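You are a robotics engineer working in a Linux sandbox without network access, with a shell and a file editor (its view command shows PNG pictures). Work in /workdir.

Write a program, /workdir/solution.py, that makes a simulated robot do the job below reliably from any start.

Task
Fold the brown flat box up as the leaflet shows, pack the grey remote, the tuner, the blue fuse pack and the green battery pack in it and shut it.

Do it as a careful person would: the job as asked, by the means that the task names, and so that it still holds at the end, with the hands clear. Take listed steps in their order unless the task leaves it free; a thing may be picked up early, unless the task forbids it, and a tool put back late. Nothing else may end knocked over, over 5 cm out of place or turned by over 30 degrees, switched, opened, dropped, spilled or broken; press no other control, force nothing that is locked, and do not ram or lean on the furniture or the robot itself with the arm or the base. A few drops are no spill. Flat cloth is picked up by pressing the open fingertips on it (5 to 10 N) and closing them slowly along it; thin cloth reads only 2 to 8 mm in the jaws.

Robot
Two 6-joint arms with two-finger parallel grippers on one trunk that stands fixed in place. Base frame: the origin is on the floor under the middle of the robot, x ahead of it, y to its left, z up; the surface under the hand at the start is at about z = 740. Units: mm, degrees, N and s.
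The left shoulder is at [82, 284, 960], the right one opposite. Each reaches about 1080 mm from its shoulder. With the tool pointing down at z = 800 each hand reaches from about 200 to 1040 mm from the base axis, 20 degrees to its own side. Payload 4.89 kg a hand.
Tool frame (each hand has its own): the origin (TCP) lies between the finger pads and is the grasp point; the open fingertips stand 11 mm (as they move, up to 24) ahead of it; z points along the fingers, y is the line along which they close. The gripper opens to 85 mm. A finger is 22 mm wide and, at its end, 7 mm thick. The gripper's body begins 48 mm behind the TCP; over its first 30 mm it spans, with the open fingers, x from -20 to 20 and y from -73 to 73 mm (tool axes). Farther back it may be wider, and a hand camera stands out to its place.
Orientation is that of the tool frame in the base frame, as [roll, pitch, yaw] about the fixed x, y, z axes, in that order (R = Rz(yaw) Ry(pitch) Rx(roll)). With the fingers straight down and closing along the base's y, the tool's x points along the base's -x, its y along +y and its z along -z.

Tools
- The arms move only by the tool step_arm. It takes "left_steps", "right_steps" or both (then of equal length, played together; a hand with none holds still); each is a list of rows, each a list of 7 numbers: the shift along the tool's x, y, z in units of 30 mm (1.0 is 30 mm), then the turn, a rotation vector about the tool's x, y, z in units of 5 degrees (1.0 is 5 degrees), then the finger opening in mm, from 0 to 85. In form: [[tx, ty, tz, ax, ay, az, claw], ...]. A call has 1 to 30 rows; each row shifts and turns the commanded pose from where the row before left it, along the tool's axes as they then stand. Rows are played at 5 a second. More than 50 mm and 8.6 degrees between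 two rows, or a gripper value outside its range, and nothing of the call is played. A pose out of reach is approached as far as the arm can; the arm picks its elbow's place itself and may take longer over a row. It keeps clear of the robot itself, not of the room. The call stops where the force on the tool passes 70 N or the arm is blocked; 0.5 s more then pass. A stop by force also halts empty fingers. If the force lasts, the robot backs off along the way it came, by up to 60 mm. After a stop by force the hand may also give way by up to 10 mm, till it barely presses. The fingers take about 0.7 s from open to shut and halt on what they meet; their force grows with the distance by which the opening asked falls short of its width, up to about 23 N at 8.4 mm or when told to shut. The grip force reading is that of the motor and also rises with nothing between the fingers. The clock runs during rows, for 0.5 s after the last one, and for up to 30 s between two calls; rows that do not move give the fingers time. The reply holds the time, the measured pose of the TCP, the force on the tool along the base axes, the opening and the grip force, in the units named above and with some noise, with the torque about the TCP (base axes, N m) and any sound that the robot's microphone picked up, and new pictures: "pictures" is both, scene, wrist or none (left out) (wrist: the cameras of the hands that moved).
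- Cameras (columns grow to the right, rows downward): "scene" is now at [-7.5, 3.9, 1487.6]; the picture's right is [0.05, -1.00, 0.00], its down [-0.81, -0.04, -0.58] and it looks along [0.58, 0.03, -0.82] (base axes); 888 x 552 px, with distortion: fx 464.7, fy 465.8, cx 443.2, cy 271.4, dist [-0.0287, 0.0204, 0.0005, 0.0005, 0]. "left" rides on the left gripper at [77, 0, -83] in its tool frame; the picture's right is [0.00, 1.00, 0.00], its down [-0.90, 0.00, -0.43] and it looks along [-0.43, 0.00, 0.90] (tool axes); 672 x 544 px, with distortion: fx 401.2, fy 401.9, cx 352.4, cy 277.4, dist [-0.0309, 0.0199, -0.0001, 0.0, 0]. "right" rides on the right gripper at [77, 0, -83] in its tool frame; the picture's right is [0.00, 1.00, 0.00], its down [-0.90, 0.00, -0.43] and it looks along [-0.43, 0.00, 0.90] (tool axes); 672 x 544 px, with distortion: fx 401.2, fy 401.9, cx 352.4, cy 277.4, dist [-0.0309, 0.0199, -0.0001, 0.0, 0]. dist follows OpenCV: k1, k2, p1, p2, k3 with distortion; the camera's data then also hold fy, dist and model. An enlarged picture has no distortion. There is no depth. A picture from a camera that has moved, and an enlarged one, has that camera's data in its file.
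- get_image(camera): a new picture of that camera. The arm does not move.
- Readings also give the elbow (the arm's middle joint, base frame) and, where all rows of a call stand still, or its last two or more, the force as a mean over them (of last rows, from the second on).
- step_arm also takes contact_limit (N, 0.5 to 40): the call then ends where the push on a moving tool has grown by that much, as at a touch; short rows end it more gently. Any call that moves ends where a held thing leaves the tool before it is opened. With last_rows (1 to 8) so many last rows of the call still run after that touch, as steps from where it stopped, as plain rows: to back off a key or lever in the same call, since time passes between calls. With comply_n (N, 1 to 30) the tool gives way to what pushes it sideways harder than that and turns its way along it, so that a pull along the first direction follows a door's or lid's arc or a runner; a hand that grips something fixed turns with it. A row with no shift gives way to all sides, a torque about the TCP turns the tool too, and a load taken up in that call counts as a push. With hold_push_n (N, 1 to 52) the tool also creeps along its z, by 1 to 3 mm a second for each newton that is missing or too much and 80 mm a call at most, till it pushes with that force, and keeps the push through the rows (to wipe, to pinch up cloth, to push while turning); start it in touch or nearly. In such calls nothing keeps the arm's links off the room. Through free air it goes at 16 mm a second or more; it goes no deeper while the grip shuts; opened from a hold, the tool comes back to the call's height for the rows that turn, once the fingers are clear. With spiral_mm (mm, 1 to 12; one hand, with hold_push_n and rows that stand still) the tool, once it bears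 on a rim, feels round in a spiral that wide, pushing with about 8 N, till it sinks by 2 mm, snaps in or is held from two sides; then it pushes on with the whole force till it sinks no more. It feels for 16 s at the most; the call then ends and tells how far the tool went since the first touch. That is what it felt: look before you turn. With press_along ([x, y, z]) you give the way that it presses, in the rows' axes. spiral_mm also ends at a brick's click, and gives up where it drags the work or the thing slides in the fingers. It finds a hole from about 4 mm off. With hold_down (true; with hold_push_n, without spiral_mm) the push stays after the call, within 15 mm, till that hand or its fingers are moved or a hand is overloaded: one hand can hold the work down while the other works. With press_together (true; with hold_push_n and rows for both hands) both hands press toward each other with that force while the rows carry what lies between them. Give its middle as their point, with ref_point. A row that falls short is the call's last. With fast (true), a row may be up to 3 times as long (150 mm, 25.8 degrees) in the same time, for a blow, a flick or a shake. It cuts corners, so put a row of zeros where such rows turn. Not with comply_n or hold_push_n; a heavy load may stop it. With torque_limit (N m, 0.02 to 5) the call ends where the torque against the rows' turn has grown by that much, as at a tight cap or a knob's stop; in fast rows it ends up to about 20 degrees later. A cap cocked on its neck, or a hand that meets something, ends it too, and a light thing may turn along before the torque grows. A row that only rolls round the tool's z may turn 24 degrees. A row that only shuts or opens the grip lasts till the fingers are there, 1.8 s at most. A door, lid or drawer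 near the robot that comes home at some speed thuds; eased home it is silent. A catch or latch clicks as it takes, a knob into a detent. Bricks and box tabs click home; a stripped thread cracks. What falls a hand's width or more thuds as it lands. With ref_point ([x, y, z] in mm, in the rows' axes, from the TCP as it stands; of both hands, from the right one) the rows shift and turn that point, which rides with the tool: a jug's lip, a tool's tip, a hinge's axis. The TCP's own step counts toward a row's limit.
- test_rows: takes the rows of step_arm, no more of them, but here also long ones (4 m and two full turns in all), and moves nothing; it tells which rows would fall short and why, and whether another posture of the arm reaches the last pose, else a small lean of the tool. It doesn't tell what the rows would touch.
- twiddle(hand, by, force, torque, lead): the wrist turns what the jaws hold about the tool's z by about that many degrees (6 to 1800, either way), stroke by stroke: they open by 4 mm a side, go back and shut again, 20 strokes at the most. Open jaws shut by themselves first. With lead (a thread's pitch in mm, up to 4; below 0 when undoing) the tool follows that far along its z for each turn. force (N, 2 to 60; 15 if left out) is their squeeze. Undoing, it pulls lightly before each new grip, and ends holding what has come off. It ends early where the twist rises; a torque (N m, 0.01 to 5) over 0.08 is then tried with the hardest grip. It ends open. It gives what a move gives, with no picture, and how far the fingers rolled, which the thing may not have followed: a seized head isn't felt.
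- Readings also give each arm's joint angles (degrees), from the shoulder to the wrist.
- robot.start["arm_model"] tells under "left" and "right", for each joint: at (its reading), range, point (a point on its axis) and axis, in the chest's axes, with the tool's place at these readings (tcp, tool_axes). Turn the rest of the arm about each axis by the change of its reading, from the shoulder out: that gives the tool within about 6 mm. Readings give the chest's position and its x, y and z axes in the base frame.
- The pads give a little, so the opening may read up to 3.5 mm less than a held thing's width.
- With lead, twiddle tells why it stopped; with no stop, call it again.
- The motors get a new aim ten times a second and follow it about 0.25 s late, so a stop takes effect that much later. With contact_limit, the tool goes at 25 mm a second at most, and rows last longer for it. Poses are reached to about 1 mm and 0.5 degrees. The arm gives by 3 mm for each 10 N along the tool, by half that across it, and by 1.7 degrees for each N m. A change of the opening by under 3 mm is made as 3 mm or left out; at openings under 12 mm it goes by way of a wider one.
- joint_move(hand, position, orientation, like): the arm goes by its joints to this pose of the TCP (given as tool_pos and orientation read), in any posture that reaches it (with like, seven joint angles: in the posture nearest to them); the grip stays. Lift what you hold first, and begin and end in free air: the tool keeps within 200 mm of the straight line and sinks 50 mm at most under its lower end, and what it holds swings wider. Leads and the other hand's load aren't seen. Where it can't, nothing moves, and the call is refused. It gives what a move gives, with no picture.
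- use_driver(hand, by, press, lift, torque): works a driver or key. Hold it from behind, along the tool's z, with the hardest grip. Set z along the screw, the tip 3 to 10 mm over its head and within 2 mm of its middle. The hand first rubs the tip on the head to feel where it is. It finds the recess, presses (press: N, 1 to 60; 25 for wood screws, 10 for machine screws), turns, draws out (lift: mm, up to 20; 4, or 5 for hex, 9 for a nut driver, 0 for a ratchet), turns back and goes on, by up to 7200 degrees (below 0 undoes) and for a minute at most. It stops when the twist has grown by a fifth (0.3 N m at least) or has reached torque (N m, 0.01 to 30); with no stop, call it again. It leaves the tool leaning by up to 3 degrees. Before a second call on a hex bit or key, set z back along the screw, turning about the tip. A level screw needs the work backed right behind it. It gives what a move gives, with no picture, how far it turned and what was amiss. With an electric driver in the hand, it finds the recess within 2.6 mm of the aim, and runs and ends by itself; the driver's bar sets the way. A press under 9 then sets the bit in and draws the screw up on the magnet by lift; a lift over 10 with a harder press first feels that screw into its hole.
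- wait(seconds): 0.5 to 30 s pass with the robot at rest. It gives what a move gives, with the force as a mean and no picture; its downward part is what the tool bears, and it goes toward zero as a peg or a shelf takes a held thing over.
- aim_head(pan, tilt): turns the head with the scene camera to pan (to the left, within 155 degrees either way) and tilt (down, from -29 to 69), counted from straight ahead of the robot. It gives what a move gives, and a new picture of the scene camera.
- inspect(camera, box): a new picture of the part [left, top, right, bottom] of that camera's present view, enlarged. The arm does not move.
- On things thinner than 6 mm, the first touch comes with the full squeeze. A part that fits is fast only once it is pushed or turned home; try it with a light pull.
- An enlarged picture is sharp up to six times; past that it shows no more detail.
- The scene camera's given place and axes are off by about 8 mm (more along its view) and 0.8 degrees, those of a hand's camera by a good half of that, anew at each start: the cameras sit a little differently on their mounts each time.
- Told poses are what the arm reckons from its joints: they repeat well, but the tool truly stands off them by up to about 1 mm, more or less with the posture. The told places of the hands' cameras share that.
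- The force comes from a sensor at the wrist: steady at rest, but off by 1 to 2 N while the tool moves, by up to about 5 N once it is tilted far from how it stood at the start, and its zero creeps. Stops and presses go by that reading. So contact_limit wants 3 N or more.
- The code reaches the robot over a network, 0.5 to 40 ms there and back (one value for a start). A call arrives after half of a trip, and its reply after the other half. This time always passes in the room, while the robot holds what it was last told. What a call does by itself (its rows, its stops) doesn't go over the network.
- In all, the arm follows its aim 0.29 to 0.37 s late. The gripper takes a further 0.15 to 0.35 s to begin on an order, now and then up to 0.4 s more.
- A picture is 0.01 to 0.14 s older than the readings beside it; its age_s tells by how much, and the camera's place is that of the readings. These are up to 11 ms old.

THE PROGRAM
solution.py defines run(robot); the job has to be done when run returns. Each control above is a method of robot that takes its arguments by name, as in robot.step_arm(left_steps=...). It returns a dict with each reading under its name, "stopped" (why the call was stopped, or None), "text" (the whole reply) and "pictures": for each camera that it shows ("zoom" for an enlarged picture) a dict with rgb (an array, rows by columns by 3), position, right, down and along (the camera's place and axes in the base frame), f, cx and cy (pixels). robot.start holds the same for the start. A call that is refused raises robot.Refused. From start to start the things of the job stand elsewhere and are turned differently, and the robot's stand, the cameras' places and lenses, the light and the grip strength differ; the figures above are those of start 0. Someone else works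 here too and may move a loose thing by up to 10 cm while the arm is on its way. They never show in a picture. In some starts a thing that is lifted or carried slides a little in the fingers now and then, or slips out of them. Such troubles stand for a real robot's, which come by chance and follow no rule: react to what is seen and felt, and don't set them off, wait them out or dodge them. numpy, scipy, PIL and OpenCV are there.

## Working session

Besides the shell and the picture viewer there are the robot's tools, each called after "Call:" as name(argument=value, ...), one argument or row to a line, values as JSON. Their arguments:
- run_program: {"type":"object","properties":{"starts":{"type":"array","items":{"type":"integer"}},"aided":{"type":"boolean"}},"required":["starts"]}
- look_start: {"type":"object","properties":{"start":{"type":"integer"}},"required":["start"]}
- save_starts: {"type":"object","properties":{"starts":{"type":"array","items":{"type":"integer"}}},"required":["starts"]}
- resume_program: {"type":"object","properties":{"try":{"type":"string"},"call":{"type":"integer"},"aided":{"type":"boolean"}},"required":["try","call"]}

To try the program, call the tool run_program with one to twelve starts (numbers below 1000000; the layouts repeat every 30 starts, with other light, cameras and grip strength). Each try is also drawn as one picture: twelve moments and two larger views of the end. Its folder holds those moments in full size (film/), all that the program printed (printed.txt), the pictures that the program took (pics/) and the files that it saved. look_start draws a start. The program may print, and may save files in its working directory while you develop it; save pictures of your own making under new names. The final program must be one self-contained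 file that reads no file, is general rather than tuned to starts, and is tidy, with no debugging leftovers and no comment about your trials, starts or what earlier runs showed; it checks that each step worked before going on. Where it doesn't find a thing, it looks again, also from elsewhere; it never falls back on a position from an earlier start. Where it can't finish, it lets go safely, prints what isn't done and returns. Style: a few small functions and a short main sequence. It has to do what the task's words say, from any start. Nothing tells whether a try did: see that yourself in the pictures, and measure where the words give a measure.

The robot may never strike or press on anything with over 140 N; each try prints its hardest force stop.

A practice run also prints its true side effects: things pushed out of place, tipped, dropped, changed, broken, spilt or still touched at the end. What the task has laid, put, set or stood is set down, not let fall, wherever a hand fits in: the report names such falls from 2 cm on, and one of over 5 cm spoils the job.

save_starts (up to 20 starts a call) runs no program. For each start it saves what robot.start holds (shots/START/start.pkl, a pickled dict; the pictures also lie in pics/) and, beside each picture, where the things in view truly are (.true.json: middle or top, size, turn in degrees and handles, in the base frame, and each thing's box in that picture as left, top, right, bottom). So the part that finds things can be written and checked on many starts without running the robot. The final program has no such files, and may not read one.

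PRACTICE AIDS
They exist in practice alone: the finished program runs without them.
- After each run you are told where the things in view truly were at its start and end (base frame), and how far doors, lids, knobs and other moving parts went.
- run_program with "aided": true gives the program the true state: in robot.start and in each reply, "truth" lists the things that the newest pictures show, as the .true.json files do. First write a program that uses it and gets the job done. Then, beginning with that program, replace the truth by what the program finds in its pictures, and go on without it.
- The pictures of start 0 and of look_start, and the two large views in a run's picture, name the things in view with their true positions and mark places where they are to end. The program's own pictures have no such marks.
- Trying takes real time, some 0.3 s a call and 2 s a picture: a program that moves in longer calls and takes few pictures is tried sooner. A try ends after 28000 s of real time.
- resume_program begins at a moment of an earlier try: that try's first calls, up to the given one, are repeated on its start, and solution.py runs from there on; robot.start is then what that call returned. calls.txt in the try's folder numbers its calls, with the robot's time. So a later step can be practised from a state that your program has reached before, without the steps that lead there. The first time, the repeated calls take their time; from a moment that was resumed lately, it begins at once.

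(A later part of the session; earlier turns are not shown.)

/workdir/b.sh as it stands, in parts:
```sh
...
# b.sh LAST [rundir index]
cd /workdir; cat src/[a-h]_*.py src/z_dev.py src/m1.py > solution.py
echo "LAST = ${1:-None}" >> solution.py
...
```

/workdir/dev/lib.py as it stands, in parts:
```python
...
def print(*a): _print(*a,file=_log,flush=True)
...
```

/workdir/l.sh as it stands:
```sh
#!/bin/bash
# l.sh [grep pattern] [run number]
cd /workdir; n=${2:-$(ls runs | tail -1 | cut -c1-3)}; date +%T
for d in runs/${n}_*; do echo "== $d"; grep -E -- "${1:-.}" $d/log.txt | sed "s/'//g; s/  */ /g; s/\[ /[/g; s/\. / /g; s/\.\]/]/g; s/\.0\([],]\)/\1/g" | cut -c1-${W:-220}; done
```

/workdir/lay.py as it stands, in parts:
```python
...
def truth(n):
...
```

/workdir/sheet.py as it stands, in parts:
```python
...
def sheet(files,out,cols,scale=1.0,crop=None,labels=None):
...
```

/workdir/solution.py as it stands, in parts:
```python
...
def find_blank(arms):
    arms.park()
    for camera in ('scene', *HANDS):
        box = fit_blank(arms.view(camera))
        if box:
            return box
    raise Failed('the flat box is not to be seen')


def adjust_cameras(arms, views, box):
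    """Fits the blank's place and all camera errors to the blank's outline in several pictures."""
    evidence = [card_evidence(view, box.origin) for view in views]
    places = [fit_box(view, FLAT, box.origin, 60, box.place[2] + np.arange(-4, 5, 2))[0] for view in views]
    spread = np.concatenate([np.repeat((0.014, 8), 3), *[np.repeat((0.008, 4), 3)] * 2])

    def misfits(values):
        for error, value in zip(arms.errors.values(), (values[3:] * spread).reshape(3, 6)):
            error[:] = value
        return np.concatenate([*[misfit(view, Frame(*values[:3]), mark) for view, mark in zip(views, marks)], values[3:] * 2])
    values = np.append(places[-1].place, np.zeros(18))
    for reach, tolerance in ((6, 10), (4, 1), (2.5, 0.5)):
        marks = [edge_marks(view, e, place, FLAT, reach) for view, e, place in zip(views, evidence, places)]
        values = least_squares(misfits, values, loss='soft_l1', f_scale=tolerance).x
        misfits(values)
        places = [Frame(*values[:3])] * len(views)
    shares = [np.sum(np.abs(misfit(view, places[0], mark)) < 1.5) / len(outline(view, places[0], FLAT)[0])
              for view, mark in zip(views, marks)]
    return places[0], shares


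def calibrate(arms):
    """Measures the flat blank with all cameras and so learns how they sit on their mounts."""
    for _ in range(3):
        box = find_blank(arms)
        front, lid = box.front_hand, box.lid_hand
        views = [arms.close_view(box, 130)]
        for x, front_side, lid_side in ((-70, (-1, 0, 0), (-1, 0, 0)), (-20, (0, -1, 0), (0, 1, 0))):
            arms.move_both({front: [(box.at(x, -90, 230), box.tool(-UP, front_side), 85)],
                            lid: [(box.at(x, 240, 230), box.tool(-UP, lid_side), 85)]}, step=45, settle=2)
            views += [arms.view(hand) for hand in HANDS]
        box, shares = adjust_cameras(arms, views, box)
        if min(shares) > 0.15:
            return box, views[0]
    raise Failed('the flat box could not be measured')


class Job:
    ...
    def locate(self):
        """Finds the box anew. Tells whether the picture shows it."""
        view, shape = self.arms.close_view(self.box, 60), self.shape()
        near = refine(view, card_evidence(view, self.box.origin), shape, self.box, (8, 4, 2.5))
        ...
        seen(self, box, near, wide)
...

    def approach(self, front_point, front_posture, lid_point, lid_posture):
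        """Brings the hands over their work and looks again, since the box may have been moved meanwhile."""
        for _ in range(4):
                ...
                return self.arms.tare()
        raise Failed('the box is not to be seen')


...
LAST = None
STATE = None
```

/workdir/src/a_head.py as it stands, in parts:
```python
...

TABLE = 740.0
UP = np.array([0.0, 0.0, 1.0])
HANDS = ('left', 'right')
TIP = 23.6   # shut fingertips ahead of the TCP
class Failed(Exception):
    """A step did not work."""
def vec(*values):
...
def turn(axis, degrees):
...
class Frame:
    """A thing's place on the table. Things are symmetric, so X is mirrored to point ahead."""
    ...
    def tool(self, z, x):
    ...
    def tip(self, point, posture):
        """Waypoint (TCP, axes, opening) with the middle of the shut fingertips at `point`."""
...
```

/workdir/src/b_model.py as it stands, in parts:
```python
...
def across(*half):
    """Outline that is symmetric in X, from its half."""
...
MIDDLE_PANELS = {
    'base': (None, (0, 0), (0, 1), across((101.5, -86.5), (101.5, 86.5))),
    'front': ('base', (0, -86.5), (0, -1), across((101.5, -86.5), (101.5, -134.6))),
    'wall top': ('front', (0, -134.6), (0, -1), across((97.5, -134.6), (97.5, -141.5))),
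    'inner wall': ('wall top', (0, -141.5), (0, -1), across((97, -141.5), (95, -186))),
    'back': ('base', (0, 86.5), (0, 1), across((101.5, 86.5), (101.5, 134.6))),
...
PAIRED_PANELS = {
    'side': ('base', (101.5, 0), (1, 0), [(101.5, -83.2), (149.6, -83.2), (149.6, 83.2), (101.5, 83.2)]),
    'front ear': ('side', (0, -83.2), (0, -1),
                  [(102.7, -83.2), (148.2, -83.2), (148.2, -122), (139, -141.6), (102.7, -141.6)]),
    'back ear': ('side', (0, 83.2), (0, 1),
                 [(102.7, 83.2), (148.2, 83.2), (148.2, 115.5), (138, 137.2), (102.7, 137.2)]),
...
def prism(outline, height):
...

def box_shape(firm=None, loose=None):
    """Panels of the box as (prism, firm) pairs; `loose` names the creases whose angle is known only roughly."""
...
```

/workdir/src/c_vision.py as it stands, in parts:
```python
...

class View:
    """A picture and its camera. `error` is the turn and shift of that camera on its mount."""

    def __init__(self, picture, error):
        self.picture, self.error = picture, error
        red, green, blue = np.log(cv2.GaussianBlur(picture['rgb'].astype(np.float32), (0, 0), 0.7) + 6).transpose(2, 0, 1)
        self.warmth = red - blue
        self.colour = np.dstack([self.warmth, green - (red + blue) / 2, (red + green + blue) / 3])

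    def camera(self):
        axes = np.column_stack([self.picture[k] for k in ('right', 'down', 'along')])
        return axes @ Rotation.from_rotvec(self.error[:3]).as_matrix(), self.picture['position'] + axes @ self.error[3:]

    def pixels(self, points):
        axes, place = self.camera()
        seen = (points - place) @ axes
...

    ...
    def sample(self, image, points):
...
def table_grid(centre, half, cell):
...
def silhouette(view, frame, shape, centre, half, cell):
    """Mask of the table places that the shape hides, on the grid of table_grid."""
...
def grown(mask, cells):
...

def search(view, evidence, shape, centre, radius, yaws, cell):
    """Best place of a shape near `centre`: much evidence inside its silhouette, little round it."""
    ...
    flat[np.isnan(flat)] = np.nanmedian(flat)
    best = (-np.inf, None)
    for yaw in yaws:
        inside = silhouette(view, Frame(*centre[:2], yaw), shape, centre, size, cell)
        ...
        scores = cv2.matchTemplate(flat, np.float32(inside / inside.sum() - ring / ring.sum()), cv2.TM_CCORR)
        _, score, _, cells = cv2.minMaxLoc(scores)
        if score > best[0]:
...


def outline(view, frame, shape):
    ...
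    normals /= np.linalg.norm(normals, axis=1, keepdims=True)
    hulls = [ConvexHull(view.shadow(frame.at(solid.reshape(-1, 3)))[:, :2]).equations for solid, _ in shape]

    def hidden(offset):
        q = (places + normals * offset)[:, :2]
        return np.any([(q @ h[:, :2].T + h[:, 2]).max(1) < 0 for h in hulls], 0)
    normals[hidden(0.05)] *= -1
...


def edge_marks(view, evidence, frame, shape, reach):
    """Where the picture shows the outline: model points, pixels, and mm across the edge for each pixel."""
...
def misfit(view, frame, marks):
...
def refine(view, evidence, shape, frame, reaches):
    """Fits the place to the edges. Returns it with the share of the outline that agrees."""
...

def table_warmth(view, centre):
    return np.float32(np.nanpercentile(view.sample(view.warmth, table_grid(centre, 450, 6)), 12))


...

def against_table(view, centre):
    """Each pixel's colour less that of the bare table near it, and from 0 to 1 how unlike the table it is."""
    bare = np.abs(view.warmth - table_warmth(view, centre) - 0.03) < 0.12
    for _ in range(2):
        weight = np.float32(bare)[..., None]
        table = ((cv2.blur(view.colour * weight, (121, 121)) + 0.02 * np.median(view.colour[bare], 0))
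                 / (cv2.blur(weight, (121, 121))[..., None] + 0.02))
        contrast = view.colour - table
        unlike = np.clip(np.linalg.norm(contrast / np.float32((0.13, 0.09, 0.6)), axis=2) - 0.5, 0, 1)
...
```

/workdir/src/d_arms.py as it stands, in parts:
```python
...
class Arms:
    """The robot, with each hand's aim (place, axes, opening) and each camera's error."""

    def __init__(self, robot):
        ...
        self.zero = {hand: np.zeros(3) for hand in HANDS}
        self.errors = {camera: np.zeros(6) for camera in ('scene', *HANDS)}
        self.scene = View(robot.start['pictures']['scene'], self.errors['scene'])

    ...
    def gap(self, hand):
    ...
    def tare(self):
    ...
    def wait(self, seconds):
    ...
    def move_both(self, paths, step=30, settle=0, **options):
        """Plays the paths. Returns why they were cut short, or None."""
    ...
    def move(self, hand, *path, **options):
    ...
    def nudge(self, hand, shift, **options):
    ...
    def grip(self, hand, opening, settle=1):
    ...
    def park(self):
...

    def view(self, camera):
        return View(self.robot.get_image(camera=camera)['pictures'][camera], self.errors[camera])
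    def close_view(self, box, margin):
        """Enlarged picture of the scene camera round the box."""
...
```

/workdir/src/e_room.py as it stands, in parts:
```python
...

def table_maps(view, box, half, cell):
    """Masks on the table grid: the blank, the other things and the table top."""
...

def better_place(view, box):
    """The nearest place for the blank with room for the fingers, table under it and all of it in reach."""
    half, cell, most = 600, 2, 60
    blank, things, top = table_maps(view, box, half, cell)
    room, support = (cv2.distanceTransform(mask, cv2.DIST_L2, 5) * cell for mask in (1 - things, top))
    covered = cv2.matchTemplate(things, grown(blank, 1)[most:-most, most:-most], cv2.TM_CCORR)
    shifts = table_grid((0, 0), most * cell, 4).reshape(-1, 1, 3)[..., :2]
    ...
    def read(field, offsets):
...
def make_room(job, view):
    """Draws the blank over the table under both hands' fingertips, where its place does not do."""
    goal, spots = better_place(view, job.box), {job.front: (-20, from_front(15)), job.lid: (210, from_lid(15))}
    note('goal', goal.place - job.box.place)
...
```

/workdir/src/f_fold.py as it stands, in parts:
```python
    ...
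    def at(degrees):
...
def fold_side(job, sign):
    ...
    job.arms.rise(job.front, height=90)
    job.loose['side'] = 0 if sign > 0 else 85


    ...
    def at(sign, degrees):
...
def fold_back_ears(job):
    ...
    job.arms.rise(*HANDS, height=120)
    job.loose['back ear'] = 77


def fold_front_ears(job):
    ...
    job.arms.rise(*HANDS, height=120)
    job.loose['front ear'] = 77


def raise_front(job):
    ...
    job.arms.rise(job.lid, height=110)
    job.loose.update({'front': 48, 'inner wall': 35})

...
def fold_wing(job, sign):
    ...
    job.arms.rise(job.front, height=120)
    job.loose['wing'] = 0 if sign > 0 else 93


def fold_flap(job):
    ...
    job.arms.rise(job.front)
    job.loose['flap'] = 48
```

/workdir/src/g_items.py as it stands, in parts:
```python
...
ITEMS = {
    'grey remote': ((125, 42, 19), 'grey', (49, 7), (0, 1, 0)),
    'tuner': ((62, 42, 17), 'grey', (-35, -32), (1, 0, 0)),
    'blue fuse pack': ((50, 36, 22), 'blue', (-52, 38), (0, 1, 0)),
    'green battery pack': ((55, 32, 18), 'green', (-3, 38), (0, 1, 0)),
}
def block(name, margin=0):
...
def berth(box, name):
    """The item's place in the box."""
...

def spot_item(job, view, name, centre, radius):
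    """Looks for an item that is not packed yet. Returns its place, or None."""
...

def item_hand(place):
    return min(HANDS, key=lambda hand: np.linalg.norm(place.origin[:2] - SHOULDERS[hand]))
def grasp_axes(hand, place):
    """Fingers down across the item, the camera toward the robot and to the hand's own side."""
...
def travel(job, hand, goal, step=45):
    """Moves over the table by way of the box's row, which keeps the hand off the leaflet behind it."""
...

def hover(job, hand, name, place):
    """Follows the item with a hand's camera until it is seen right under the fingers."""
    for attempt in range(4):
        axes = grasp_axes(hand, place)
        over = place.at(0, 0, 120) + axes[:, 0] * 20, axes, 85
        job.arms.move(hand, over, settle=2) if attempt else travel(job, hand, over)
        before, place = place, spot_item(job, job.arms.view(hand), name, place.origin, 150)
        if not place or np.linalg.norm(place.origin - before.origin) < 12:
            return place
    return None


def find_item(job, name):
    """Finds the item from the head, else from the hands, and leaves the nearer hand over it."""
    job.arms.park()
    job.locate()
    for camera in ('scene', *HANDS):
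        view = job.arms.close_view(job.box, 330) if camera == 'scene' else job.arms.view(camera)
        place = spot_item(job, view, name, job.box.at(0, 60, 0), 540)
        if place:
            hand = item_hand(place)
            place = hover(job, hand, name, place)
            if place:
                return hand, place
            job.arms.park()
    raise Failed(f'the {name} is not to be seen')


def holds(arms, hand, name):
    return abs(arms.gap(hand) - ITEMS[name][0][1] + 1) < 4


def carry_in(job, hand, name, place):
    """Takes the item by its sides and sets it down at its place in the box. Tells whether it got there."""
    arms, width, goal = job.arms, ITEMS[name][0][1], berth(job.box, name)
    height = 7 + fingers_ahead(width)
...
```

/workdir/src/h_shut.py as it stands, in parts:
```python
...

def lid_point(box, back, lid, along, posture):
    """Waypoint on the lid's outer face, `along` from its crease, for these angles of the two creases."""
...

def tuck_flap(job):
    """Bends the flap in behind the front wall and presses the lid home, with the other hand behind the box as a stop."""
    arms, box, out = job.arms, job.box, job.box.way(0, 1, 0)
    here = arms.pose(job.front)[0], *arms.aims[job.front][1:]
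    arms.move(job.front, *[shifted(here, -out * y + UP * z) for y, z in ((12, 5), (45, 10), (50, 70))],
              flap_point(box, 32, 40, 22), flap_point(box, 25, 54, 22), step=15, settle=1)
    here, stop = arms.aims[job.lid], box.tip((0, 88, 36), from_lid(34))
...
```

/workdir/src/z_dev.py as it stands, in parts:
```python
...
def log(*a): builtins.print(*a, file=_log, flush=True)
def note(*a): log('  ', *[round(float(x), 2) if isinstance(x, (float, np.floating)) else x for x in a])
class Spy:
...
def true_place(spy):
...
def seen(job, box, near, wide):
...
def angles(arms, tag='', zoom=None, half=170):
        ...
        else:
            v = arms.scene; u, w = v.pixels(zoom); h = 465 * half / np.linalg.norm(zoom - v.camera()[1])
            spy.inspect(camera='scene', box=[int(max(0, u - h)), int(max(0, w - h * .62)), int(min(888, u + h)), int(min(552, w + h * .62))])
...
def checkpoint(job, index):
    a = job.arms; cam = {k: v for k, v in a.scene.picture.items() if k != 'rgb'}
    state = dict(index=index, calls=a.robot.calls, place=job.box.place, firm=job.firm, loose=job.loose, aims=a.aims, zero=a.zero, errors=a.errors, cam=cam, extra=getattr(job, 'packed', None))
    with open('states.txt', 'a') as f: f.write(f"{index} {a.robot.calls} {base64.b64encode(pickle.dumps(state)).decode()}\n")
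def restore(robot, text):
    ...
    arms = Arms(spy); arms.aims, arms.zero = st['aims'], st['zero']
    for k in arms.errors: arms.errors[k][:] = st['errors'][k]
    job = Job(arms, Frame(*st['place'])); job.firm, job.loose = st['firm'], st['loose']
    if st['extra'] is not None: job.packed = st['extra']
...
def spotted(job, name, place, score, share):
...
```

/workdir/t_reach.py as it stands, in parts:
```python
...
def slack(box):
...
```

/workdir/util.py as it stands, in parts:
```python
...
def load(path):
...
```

```bash
cd /workdir && cp -r src dev/src_041 && python3 - <<'E'
import re
def sub(f,a,b,n=1):
    s=open('src/'+f).read(); assert a in s,(f,a); s=s.replace(a,b) if n==0 else s.replace(a,b,n); open('src/'+f,'w').write(s)
# model: creases by (name, sign)
s=open('src/b_model.py').read(); i=s.index('def box_shape')
open('src/b_model.py','w').write(s[:i]+'''def box_shape(firm, loose):
    """Panels of the box as (prism, firm) pairs, from the angles of firm and of roughly known creases.

    A crease goes by its panel's name, or by (name, sign of X) for one of a pair.
    """
    angles, shape = {**firm, **loose}, []
    for sign in (1, -1):
        frames = {None: (np.eye(3), np.zeros(3), True)}
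        for name, (parent, crease, out, outline) in {**MIDDLE_PANELS, **PAIRED_PANELS}.items():
            key = (name, sign) if (name, sign) in angles else name
            fold, crease = turn(np.cross((*out, 0), UP), angles.get(key, 0)), vec(*crease, 1.5)
            axes, shift, known = frames[parent]
            frames[name] = axes, shift, known = axes @ fold, shift + axes @ (crease - fold @ crease), known and key not in loose
            if sign > 0 or name in PAIRED_PANELS:
                shape.append(((prism(outline, 3) @ axes.T + shift) * (sign, 1, 1), known))
    return shape


FLAT = box_shape({}, {})


''')
# vision
sub('c_vision.py','''class View:
    """A picture and its camera. `error` is the turn and shift of that camera on its mount."""

    def __init__(self, picture, error):
        self.picture, self.error = picture, error
''','''class Camera:
    """What is learnt of a camera: its turn and shift on its mount, and the table's warmth in its pictures."""

    def __init__(self):
        self.error, self.table = np.zeros(6), None


class View:
    """A picture. Its warmth is the logarithm of red over blue."""

    def __init__(self, picture, camera):
        self.picture, self.camera = picture, camera
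''')
sub('c_vision.py','''(red + green + blue) / 3])

    def camera(self):
        axes = np.column_stack([self.picture[k] for k in ('right', 'down', 'along')])
        return axes @ Rotation.from_rotvec(self.error[:3]).as_matrix(), self.picture['position'] + axes @ self.error[3:]
''','''(red + green + blue) / 3])
        self.table = camera.table or np.nanpercentile(self.sample(self.warmth, table_grid(WORKPLACE, 450, 6)), 12)
        self.card = np.clip((self.warmth - np.float32(self.table)) / 0.68, 0, 1)   # 0 for the blue table, 1 for brown card

    def pose(self):
        axes, error = np.column_stack([self.picture[k] for k in ('right', 'down', 'along')]), self.camera.error
        return axes @ Rotation.from_rotvec(error[:3]).as_matrix(), self.picture['position'] + axes @ error[3:]
''')
sub('c_vision.py','self.camera()','self.pose()',0)
sub('c_vision.py','''def search(view, evidence, shape, centre, radius, yaws, cell):''','''def within(hull, points, margin=0):
    """Which points lie in a convex outline, at least `margin` from its rim."""
    return (points[..., :2] @ hull.equations[:, :2].T + hull.equations[:, 2]).max(-1) < -margin


def search(view, evidence, shape, centre, radius, yaws, cell, allowed=lambda places: True):''')
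sub('c_vision.py','''    best = (-np.inf, None)
''','''    best, mask = (-np.inf, None), allowed(table_grid(centre, radius, cell))
''')
sub('c_vision.py','cv2.minMaxLoc(scores)','cv2.minMaxLoc(scores * mask)')
sub('c_vision.py','''[:, :2]).equations for solid, _ in shape]

    def hidden(offset):
        q = (places + normals * offset)[:, :2]
        return np.any([(q @ h[:, :2].T + h[:, 2]).max(1) < 0 for h in hulls], 0)''','''[:, :2]) for solid, _ in shape]

    def hidden(offset):
        return np.any([within(hull, places + normals * offset) for hull in hulls], 0)''')
s=open('src/c_vision.py').read(); i=s.index('def table_warmth'); j=s.index('def against_table')
open('src/c_vision.py','w').write(s[:i]+s[j:])
sub('c_vision.py','def against_table(view, centre):','def against_table(view):')
sub('c_vision.py','view.warmth - table_warmth(view, centre) - 0.03','view.warmth - view.table - 0.03')
sub('c_vision.py','''        weight = np.float32(bare)[..., None]
        table = ((cv2.blur(view.colour * weight, (121, 121)) + 0.02 * np.median(view.colour[bare], 0))
                 / (cv2.blur(weight, (121, 121))[..., None] + 0.02))
''','''        weight, usual = np.float32(bare)[..., None], np.median(view.colour[bare] if bare.any() else view.colour[0], 0)
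        table = (cv2.blur(view.colour * weight, (121, 121)) + 0.02 * usual) / (cv2.blur(weight, (121, 121))[..., None] + 0.02)
''')
sub('a_head.py',"TABLE = 740.0\n","TABLE = 740.0\nWORKPLACE = (650, 0)   # middle of what both hands reach\n")
# arms
sub('d_arms.py',"and each camera's error.","and its cameras.")
sub('d_arms.py',"self.errors = {camera: np.zeros(6) for camera in ('scene', *HANDS)}","self.cameras = {name: Camera() for name in ('scene', *HANDS)}")
sub('d_arms.py','self.errors[','self.cameras[',0)
E
cat > src/e_find.py <<'E'
# ---------------------------------------------------------------- finding the box

def fit_box(view, shape, centre, radius, yaws):
    score, box = search(view, view.card, shape, centre, radius, yaws, 4)
    return (*refine(view, view.card, shape, box, (12, 5, 2.5)), score)


def find_blank(arms):
    """Looks for the flat blank anywhere in reach."""
    arms.park()
    for camera in arms.cameras:
        box, _, score = fit_box(arms.view(camera), FLAT, WORKPLACE, 400, range(0, 360, 3))
        if score > 0.5:
            return box
    raise Failed('the flat box is not to be seen')


def look_down(arms, box, x=-20, camera_sides=((0, -1, 0), (0, 1, 0))):
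    """Pictures of the whole box from both hands."""
    arms.move_both({hand: [(box.at(x, y, 230), box.tool(-UP, side), 85)]
                    for hand, y, side in zip((box.front_hand, box.lid_hand), (-90, 240), camera_sides)}, step=45, settle=2)
    return [arms.view(hand) for hand in HANDS]


def adjust_cameras(arms, views, box):
    """Fits the blank's place and all camera errors to the blank's outline in several pictures."""
    places = [fit_box(view, FLAT, box.origin, 60, box.place[2] + np.arange(-4, 5, 2))[0] for view in views]
    spread = np.concatenate([np.repeat((0.014, 8), 3), *[np.repeat((0.008, 4), 3)] * 2])

    def misfits(values):
        for camera, error in zip(arms.cameras.values(), (values[3:] * spread).reshape(3, 6)):
            camera.error = error
        return np.concatenate([*[misfit(view, Frame(*values[:3]), mark) for view, mark in zip(views, marks)], values[3:] * 2])
    values = np.append(places[-1].place, np.zeros(18))
    for reach, tolerance in ((6, 10), (4, 1), (2.5, 0.5)):
        marks = [edge_marks(view, view.card, place, FLAT, reach) for view, place in zip(views, places)]
        values = least_squares(misfits, values, loss='soft_l1', f_scale=tolerance).x
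        misfits(values)
        places = [Frame(*values[:3])] * len(views)
    shares = [np.sum(np.abs(misfit(view, places[0], mark)) < 1.5) / len(outline(view, places[0], FLAT)[0])
              for view, mark in zip(views, marks)]
    return places[0], shares


def table_top(view, box):
    """Outline of the table top round the flat blank."""
    half, cell = 800, 2
    grid, square = table_grid(box.origin, half, cell), np.ones((7, 7))
    bare = np.uint8(view.sample(against_table(view)[1], grid) < 0.5)
    labels = cv2.connectedComponents(cv2.erode(bare | grown(silhouette(view, box, FLAT, box.origin, half, cell), 4), square))[1]
    return ConvexHull(grid[(cv2.erode(bare, square) > 0) & (labels == labels[half // cell, half // cell]), :2])


def calibrate(arms):
    """Measures the flat blank with all cameras and so learns how they sit on their mounts."""
    for _ in range(3):
        box = find_blank(arms)
        wide, close = arms.view('scene'), arms.close_view(box, 130)
        views = [close, *look_down(arms, box, -70, [(-1, 0, 0)] * 2), *look_down(arms, box)]
        box, shares = adjust_cameras(arms, views, box)
        note('shares', vec(shares) * 100, vec([v.table for v in views]) * 100)
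        if min(shares) > 0.15:
            for view in views[:3]:
                view.camera.table = view.table
            return box, table_top(wide, box), close
    raise Failed('the flat box could not be measured')


class Job:
    """The arms, where the box and the table top are, the angles of the creases and what is packed."""

    def __init__(self, arms, box, top):
        self.arms, self.box, self.top = arms, box, top
        self.front, self.lid = box.front_hand, box.lid_hand
        self.firm, self.loose, self.packed = {}, {}, []

    def shape(self):
        return box_shape(self.firm, self.loose)

    def locate(self):
        """Finds the box anew. Tells whether the picture shows it."""
        view, shape = self.arms.close_view(self.box, 60), self.shape()
        near = refine(view, view.card, shape, self.box, (8, 4, 2.5))
        wide = fit_box(view, shape, self.box.origin, 120, self.box.place[2] + np.arange(-45, 46, 3))
        box, share = wide[:2] if wide[1] > near[1] + 0.03 else near
        seen(self, box, near, wide)
        if share > 0.2:
            self.box = box
        return share > 0.2

    def approach(self, front_point, front_posture, lid_point, lid_posture):
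        """Brings the hands over their work and looks again, since the box may have been moved meanwhile."""
        for _ in range(4):
            before = self.box
            self.arms.move_both({self.front: [before.tip(front_point, front_posture)],
                                 self.lid: [before.tip(lid_point, lid_posture)]}, step=45, settle=1)
            if not self.locate():
                self.arms.park()
                self.locate()
            elif np.abs(self.box.place - before.place).max() < 10:
                return self.arms.tare()
        raise Failed('the box is not to be seen')

    def card_seen(self, views, outer, inner, margin):
        """Share of card on the table that the shape `outer` would hide and `inner` would not."""
        area = self.box.origin, 400, 2
        grid, card = table_grid(*area), [0]
        for view in views:
            between = silhouette(view, self.box, outer, *area) > grown(silhouette(view, self.box, inner, *area), margin // 2)
            card += list(view.sample(view.card, grid)[between][within(self.top, grid[between])])
        note('card', np.isfinite(card).sum(), np.sum(vec(card) > 0.8) / np.isfinite(card).sum())
        return np.sum(vec(card) > 0.8) / np.isfinite(card).sum()

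    def confirm(self, angles):
        """Books the new angles of creases, if the table now shows where their panels were."""
        views, loose = look_down(self.arms, self.box), {**self.loose, **angles}
        for key in angles:
            unfolded = box_shape(self.firm, {**loose, key: 0})
            if self.card_seen(views, unfolded, box_shape(self.firm, loose), 6) > 0.6:
                raise Failed('a panel has not stayed up')
        self.loose = loose


E
python3 - <<'E'
def sub(f,a,b,n=1):
    s=open('/workdir/src/'+f).read(); assert a in s,(f,a); s=s.replace(a,b) if n==0 else s.replace(a,b,n); open('/workdir/src/'+f,'w').write(s)
s=open('/workdir/src/e_room.py').read(); i=s.index('def table_maps'); j=s.index('def better_place')
open('/workdir/src/e_room.py','w').write(s[:i]+s[j:])
sub('e_room.py','def better_place(view, box):','def better_place(view, box, top):')
sub('e_room.py','''    blank, things, top = table_maps(view, box, half, cell)
''','''    grid, blank = table_grid(box.origin, half, cell), grown(silhouette(view, box, FLAT, box.origin, half, cell), 1)
    top, unlike = np.uint8(within(top, grid)), np.uint8(view.sample(against_table(view)[1], grid) >= 0.5)
    things = cv2.morphologyEx(top & unlike & ~blank, cv2.MORPH_OPEN, np.ones((4, 4)))
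''')
sub('e_room.py','grown(blank, 1)[most','blank[most')
sub('e_room.py','better_place(view, job.box)','better_place(view, job.box, job.top)')
sub('f_fold.py',"    job.loose['side'] = 0 if sign > 0 else 85\n","    job.confirm({('side', sign): 85})\n")
sub('f_fold.py',"    job.loose['back ear'] = 77\n","    job.confirm({('back ear', sign): 77 for sign in (1, -1)})\n")
sub('f_fold.py',"    job.loose['front ear'] = 77\n","    job.confirm({('front ear', sign): 77 for sign in (1, -1)})\n")
sub('f_fold.py',"job.loose.update({'front': 48, 'inner wall': 35})","job.confirm({'front': 48, 'inner wall': 35})")
sub('f_fold.py',"    job.loose['wing'] = 0 if sign > 0 else 93\n","    job.confirm({('wing', sign): 93})\n")
sub('f_fold.py',"    job.loose['flap'] = 48\n","    job.confirm({'flap': 48})\n")
sub('z_dev.py','v.camera()','v.pose()')
sub('z_dev.py',"errors=a.errors,","cams={k: (c.error, c.table) for k, c in a.cameras.items()}, top=job.top.points[job.top.vertices],")
sub('z_dev.py',"for k in arms.errors: arms.errors[k][:] = st['errors'][k]","for k, c in arms.cameras.items(): c.error, c.table = st['cams'][k]")
sub('z_dev.py',"Frame(*st['place']));","Frame(*st['place']), ConvexHull(st['top']));")
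E
cat t_room.py; W=150 ./l.sh ' top |lifted' 041
```

```text
import pickle,sys,glob
import t_reach as TR
exec(''.join(open(f'src/{k}.py').read() for k in ('a_head','b_model','c_vision','d_arms','e_find','e_room')))
from util import load; from lay import truth; from sheet import sheet
np.set_printoptions(precision=0,suppress=True,linewidth=200)
out=pickle.load(open('leaf.pkl','rb')); ims=[]; L=[]
def note(*a): L[:]=[round(float(x),1) for x in a[1:]]
for n in range(30):
    v=View(load(f'shots/{n}/pics/000_scene.png'),out[n][2]); B=Frame(*out[n][0]); G=better_place(v,B); d=G.place-B.place
    s=TR.slack(G)
    if d.any() or L[0]>1 or s.min()<10: print(n,d[:2],L,int(s.min()),TR.NAME[s.argmin()])
    if L[0]>7:
        _,th,sup=table_maps(v,B,600,2); im=v.sample(np.float32(v.picture['rgb'][...,::-1]),table_grid(B.origin,600,2)); im=np.uint8(np.nan_to_num(im)).copy()
        im[th>0,2]=255; im[sup==0]//=2
        px=lambda p:np.int32((p[...,:2]-B.origin[:2]+600)/2)
        for solid,_ in FLAT: cv2.polylines(im,[px(G.at(solid[0]))],True,(0,255,255))
        for q in FINGER_SPOTS: cv2.circle(im,tuple(map(int,px(G.at(*q,0)))),7,(255,0,255))
        im=im.transpose(1,0,2)[::-1,::-1][150:430,30:530].copy(); cv2.putText(im,str(n),(40,20),0,.7,(255,255,255),2); ims.append(im)
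sheet(ims,'pics/s.png',3,1.0)
22:27:43
== runs/041_start11
 lifted [10.7 -7.1 11.4]
 top [6.2 -4.1 8.1]
 lifted [-6 2.8 3.2]
 top [-8 2 6.6]
 lifted [2.6 13.7 14.7]
 lifted [6.5 -3.5 3.2]
 top [0.5 0.2 4.1]
 lifted [-11.9 4.9 11.8]
 top [-2.3 1.3 2.5]
 lifted [-2.5 -5.1 2.9]
 top [-1.7 -4.1 0.3]
 lifted #373 R [0 -0.1 0.1] L [1.7 -0.1 4.3] gaps 0.0 2.8 bawa=46 Lbaea=96 Lliwi=93 li=3 lifl=52 Rbaea=96 Rfrea=90 Rliwi=89 Rsi=90 wato=92 [705, 115, 
== runs/041_start15
 lifted [1.1 0.3 0 ]
 lifted [5.6 -2.2 2.3]
 top [4.7 -2.9 8 ]
 lifted [-14.3 6.7 18 ]
 top [-5.9 3.1 6.2]
 lifted [-7.7 -12.3 18.3]
 lifted [6.9 -2.4 3.3]
 top [-0.6 0 3.4]
 lifted [-5 2.9 2.6]
 top [-1.2 0.5 3.2]
 lifted [0.4 0.4 0.5]
 lifted [2.8 3.5 2.3]
 top [3.1 2.8 -0.2]
== runs/041_start24
 lifted [12.3 0.2 11.2]
 top [6.2 0.4 6.5]
 lifted [-14.2 2.7 15.3]
 top [-7.1 1.2 6.1]
 lifted [-0.3 -5.1 3.2]
 lifted [6.9 -0.6 3.1]
 top [-0.1 1.2 4.8]
 lifted [-7.7 1.1 3.3]
 top [-3.4 0.8 3.6]
 lifted [-2.7 14.6 15.2]
 top [1.2 4.6 -0.5]
```

```bash
cd /workdir && W=150 ./l.sh 'edge|lifted \[|fold_|raise' 041 | grep -v seen | head -70
```

```text
22:27:53
== runs/041_start11
0 fold_side 1 #10 t=9.0
 edge 0.3 [-0.1 0.3 -1 ] [19.1 -7.4 -0.5] 8.14
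 lifted [10.7 -7.1 11.4]
1 fold_side -1 #37 t=63.5
 edge -0.1 [1.3 0.5 -1.4] [-20.5 8 7.3] 7.03
 lifted [-6 2.8 3.2]
2 fold_back_ears #64 t=116.4
3 fold_front_ears #79 t=149.2
4 raise_front #94 t=183.4
 edge -0.7 [-0.7 -0.6 -0.6] [12.7 17.5 0.8] 9.2
 lifted [2.6 13.7 14.7]
5 fold_front #119 t=225.9
8 fold_wing 1 #214 t=366.8
 edge 0.0 [-2.3 -0.5 -1.3] [19.3 -7.2 0.1] 8.01
 lifted [6.5 -3.5 3.2]
9 fold_wing -1 #242 t=414.3
 edge -0.1 [0.8 -1.1 -3.4] [-16.5 9.4 4.9] 5.24
 lifted [-11.9 4.9 11.8]
10 fold_flap #267 t=457.0
 edge 0.0 [1 2 -1.8] [-9.6 -17.5 9 ] 4.97
 lifted [-2.5 -5.1 2.9]
== runs/041_start15
0 fold_side 1 #32 t=38.9
 edge 0.2 [0.7 -0.2 -0.2] [18 -7.1 0.4] 5.13
 lifted [1.1 0.3 0 ]
 edge 0.2 [0.2 -0.1 1.1] [23.2 -7.6 1.4] 6.9
 lifted [5.6 -2.2 2.3]
1 fold_side -1 #72 t=114.9
 edge 0.2 [-1 -0.1 -2.5] [-19.3 9 8.7] 6.98
 lifted [-14.3 6.7 18 ]
2 fold_back_ears #97 t=165.5
3 fold_front_ears #113 t=199.6
4 raise_front #128 t=235.6
 edge 0.1 [1.1 -0.6 -0.9] [-6.2 -19.6 8.2] 7.35
 lifted [-7.7 -12.3 18.3]
5 fold_front #154 t=280.8
8 fold_wing 1 #245 t=413.9
 edge -0.1 [-3.6 0.5 -1.6] [18.3 -5.8 0 ] 6.94
 lifted [6.9 -2.4 3.3]
9 fold_wing -1 #279 t=470.5
 edge 0.0 [-1.4 0.7 -2.1] [-20.4 8.1 10.9] 6.27
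 lifted [-5 2.9 2.6]
10 fold_flap #304 t=515.8
 edge -0.2 [1.8 -1.7 -2.2] [8.8 17.4 2.4] 6.82
 lifted [0.4 0.4 0.5]
 edge 0.0 [1.5 -1.5 -2.7] [9.1 20.8 3.1] 8.79
 lifted [2.8 3.5 2.3]
== runs/041_start24
0 fold_side 1 #10 t=9.2
 edge 0.1 [0.7 0.9 -0.3] [20.1 -2.7 0.8] 6.73
 lifted [12.3 0.2 11.2]
1 fold_side -1 #35 t=63.0
 edge 0.0 [1.1 -0.1 -3 ] [-20.2 1.4 5 ] 5.79
 lifted [-14.2 2.7 15.3]
2 fold_back_ears #59 t=112.2
3 fold_front_ears #73 t=143.9
4 raise_front #88 t=179.7
 edge 0.5 [-0.8 -0.8 -0.7] [-3.9 -22.7 6.2] 6.78
 lifted [-0.3 -5.1 3.2]
5 fold_front #110 t=220.2
8 fold_wing 1 #200 t=351.8
 edge 0.1 [-2.5 -0.2 -1.5] [21.8 -3.2 0 ] 7.85
 lifted [6.9 -0.6 3.1]
9 fold_wing -1 #229 t=402.2
 edge 0.1 [1.3 -1.1 -2.3] [-20.7 1.7 10 ] 6.56
 lifted [-7.7 1.1 3.3]
10 fold_flap #256 t=449.4
 edge 0.2 [0.7 0.2 -2.5] [1.1 19.7 5 ] 5.47
```

```bash
cd /workdir && python3 - <<'E'
def sub(f,a,b,n=1):
    s=open('/workdir/src/'+f).read(); assert a in s,(f,a); s=s.replace(a,b) if n==0 else s.replace(a,b,n); open('/workdir/src/'+f,'w').write(s)
s=open('src/g_items.py').read(); i=s.index('def spot_item'); j=s.index('def item_hand')
open('src/g_items.py','w').write(s[:i]+'''def fingers(arms, hand):
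    """Corners of the two fingers."""
    (place, axes), gap = arms.pose(hand), arms.gap(hand)
    corners = [(x, y, z) for x in (-13, 13) for y, z in
               ((gap / 2 - 2, 25), (gap / 2 + 9, 25), (gap / 2 - 2, -25), (gap / 2 + 30, -25))]
    return [place + vec(corners) * (1, side, 1) @ axes.T for side in (1, -1)]


def spot_item(job, view, hands, name, centre, radius, wrong=()):
    """Looks for an item that is not packed yet, away from the `wrong` places. Returns its place, or None."""
    contrast, unlike = against_table(view)
    thing = unlike * np.clip((0.66 - contrast[..., 0]) / 0.12, 0, 1)
    known = [berth(job.box, other).at(block(other, 4).reshape(-1, 3)) for other in job.packed]
    for corners in known + [finger for hand in hands for finger in fingers(job.arms, hand)]:
        cv2.fillConvexPoly(thing, cv2.convexHull(np.int32(view.pixels(corners))), 0)
    blue, green = np.clip((-contrast[..., 0] - 0.1) / 0.15, 0, 1), np.clip((contrast[..., 1] - 0.08) / 0.12, 0, 1)
    tint = {'grey': 1 - green - blue / 2, 'blue': 0.45 + 1.3 * blue - green, 'green': 0.45 + 1.3 * green}[ITEMS[name][1]]
    shape, wrong = [(block(name), True)], list(wrong)

    def allowed(places):
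        return np.all([within(job.top, places), *[np.linalg.norm(places - p, axis=2) > 40 for p in wrong]], 0)
    for _ in range(5):
        score, rough = search(view, thing * tint, shape, centre, radius, range(0, 180, 10), 3, allowed)
        score, place = search(view, thing * tint, shape, rough.origin, 12, rough.place[2] + np.arange(-20, 21, 4), 2)
        place, share = refine(view, thing, shape, place, (5, 3))
        spotted(job, name, place, score, share)
        if score < 0.5:
            return None
        if share > 0.2:
            return place
        wrong.append(rough.origin)
    return None


'''+s[j:])
s=open('src/g_items.py').read(); i=s.index('def hover'); j=s.index('def holds')
open('src/g_items.py','w').write(s[:i]+'''def hover(job, hand, name, place):
    """Follows the item with a hand's camera until it is seen right under the fingers."""
    for attempt in range(4):
        axes = grasp_axes(hand, place)
        over = place.at(0, 0, 120) + axes[:, 0] * 20, axes, 85
        job.arms.move(hand, over, settle=2) if attempt else travel(job, hand, over)
        before, place = place, spot_item(job, job.arms.view(hand), [hand], name, place.origin, 150)
        if not place or np.linalg.norm(place.origin - before.origin) < 12:
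            return place
    return None


def find_item(job, name):
    """Finds the item from the head, else from the hands, and leaves the nearer hand over it."""
    arms, wrong = job.arms, []
    for camera in ('scene', 'scene', *HANDS, 'scene'):
        arms.park()
        job.locate()
        if camera == 'scene':
            view, hands = arms.close_view(job.box, 330), HANDS
        else:
            view, hands = look_down(arms, job.box)[HANDS.index(camera)], [camera]
        guess = spot_item(job, view, hands, name, job.box.at(0, 60, 0), 600, wrong)
        if guess:
            if camera != 'scene':
                arms.park()
            hand = item_hand(guess)
            place = hover(job, hand, name, guess)
            if place:
                return hand, place
            wrong.append(guess.origin)
    raise Failed(f'the {name} is not to be seen')


'''+s[j:])
sub('h_shut.py','''    tuck_flap(job)
''','''    tuck_flap(job)
    job.firm, job.loose = {**job.firm, **SHUT}, {}
    job.arms.park()
    if not job.locate() or job.card_seen([job.arms.close_view(job.box, 60)], AROUND, job.shape(), 6) > 0.02:
        raise Failed('the lid has not stayed shut')
''')
sub('h_shut.py','''def lid_point''','''SHUT = {'back': 88, 'lid': 92, 'flap': 88, 'wing': 90, 'back ear': 89.5}
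AROUND = [(prism(across((115, -100), (115, 100)), 75), False)]


def lid_point''')
sub('d_arms.py','''    def view(self, camera):''','''    def let_go(self):
        """Sets down and releases what a hand still holds, and takes both hands away."""
        for hand in HANDS:
            if self.gap(hand) > self.aims[hand][2] + 1.5:
                self.nudge(hand, -UP * 70, contact_limit=4)
                self.grip(hand, min(85, self.gap(hand) + 15))
        self.park()

    def view(self, camera):''')
E
cat > src/m1.py <<'E'
STEPS = [(fold_side, 1), (fold_side, -1), (fold_back_ears,), (fold_front_ears,), (raise_front,), (fold_front,), (square_back_ears,),
         (crease_back,), (fold_wing, 1), (fold_wing, -1), (fold_flap,), *[(pack, name) for name in ITEMS], (shut,)]
def attempt(job, step, *arguments):
    for tries_left in (2, 1, 0):
        try:
            return step(job, *arguments)
        except Failed as e:
            log('RETRY', e)
            if not tries_left: raise
            job.arms.let_go()
def run(robot):
    try:
        if STATE: job, first = restore(robot, STATE)
        else:
            arms = Arms(Spy(robot)); box, top, view = calibrate(arms); job = Job(arms, box, top); first = 0
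            log('box', box.place, 'true', true_place(arms.robot))
            make_room(job, view)
        for i, (step, *args) in list(enumerate(STEPS))[first:LAST]:
            checkpoint(job, i); log(i, step.__name__, *args, f'#{job.arms.robot.calls} t={job.arms.robot.time}')
            attempt(job, step, *args)
        checkpoint(job, i + 1); job.arms.wait(5); angles(job.arms, 'end', job.box.origin, 250); log('done', job.arms.robot.time)
    except Failed as e: log('FAILED', e); angles(job.arms, 'end', job.box.origin, 250)
    except Exception: log(traceback.format_exc())
E
cat > t_room.py <<'E'
import pickle,sys,glob
import t_reach as TR
exec(''.join(open(f'src/{k}.py').read() for k in ('a_head','b_model','c_vision','d_arms','e_find','e_room')))
from util import load; from lay import truth; from sheet import sheet
np.set_printoptions(precision=0,suppress=True,linewidth=200)
out=pickle.load(open('leaf.pkl','rb')); ims=[]; L=[]
def note(*a): L[:]=[round(float(x),1) for x in a[1:]]
for n in range(30):
    c=Camera(); c.error=out[n][2]
    v=View(load(f'shots/{n}/pics/000_scene.png'),c); B=Frame(*out[n][0]); top=table_top(v,B); G=better_place(v,B,top); d=G.place-B.place
    s=TR.slack(G); T=truth(n)
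    m=[int(-(vec(T[k]['centre'][:2])@top.equations[:,:2].T+top.equations[:,2]).max()) for k in ('grey remote','tuner','blue fuse pack','green battery pack') if k in T]
    print(n,d[:2],L,int(s.min()),m, end=' | ')
    im=v.picture['rgb'][...,::-1].copy(); P=np.pad(top.points[top.vertices],((0,0),(0,1)),constant_values=740)
    cv2.polylines(im,[np.int32(v.pixels(P))],True,(0,0,255),2); ims.append(im[:400])
sheet(ims,'pics/s.png',5,0.36)
E
python3 t_room.py
```

```text
Traceback (most recent call last):
  File "/workdir/t_room.py", line 2, in <module>
    import t_reach as TR
  File "/workdir/t_reach.py", line 21, in <module>
    B0=Frame(500,0,0); job=Job(Fake(),B0); job.locate=lambda: True
                           ~~~^^^^^^^^^^^
TypeError: Job.__init__() missing 1 required positional argument: 'top'
```

View /workdir/pics/s.png

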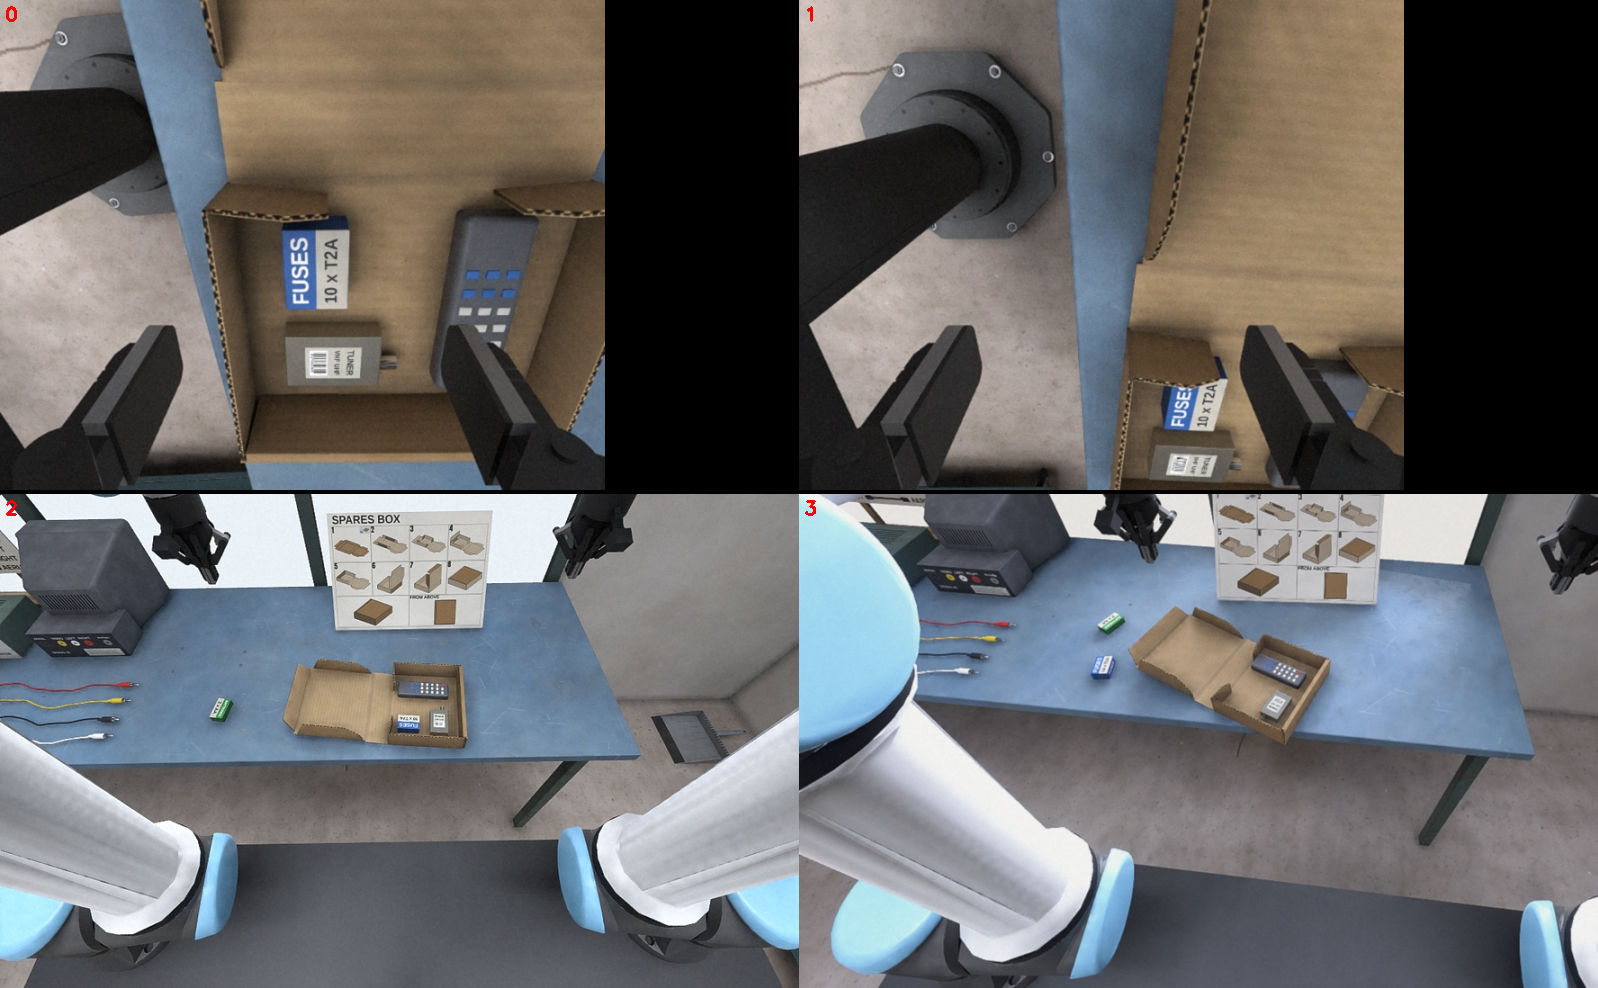

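```bash
cd /workdir && sed -i 's/job=Job(Fake(),B0); job.locate=lambda: True/job=Job(Fake(),B0,None); job.locate=lambda: True; job.confirm=lambda a: None; job.card_seen=lambda *a: 0/' t_reach.py && python3 t_room.py
```

```text
0 [0. 0.] [1.8, 1.8] 204 [96, 179, 201, 240] | 1 [-20.  20.] [5.8, 41.6] 150 [143, 172, 286, 205] | 2 [4. 4.] [3.6, 6.6] 121 [78, 76, 266, 106] | 3 [0. 0.] [0.0, 0.0] 100 [191, 164, 187, 269] | 4 [0. 0.] [0.0, 0.0] 51 [121, 215, 154, 235] | 5 [0. 0.] [0.0, 0.0] 140 [116, 180, 207, 86] | 6 [-68. -12.] [9.9, 44.5] 15 [78, 181, 266, 84] | 7 [-12.  -4.] [4.3, 21.2] 41 [150, 233, 127, 222] | 8 [-12.  16.] [5.0, 36.1] 68 [147, 55, 133, 287] | 9 [-20.   0.] [5.0, 38.0] 146 [150, 78, 282, 181] | 10 [-4.  0.] [3.4, 7.6] 20 [145, 197, 151, 67] | 11 [0. 0.] [-0.0, -0.0] 52 [126, 180, 153, 85] | 12 [0. 0.] [-0.0, -0.0] 79 [89, 85, 101, 231] | 13 [0. 0.] [0.0, 0.0] 110 [153, 87, 140, 67] | 14 [0. 0.] [0.0, 0.0] 49 [159, 132, 225, 196] | 15 [-40. -12.] [7.2, 69.6] 25 [167, 64, 112, 251] | 16 [-44. -12.] [7.6, 58.4] 15 [147, 101, 194, 110] | 17 [0. 0.] [0.0, 0.0] 77 [128, 188, 257, 123] | 18 [-4.  0.] [3.4, 6.0] 40 [113, 128, 154, 118] | 19 [0. 0.] [0.0, 0.0] 110 [90, 145, 193, 63] | 20 [0. 0.] [0.0, 0.0] 120 [119, 152, 198, 211] | 21 [0. 0.] [0.0, 0.0] 85 [116, 156, 108, 246] | 22 [0. 0.] [0.0, 0.0] 130 [124, 165, 194, 258] | 23 [0. 0.] [1.3, 1.3] 10 [125, 222, 100, 183] | 24 [0. 0.] [0.0, 0.0] 177 [134, 188, 91, 137] | 25 [0. 0.] [0.0, 0.0] 97 [159, 148, 288, 302] | 26 [0. 0.] [0.0, 0.0] 60 [101, 120, 297, 215] | 27 [0. 0.] [0.0, 0.0] 148 [132, 118, 115, 262] | 28 [-4. 20.] [5.0, 34.0] 187 [186, 63, 167, 226] | 29 [-16.   0.] [4.6, 23.6] 72 [106, 156, 209, 184] | 
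```

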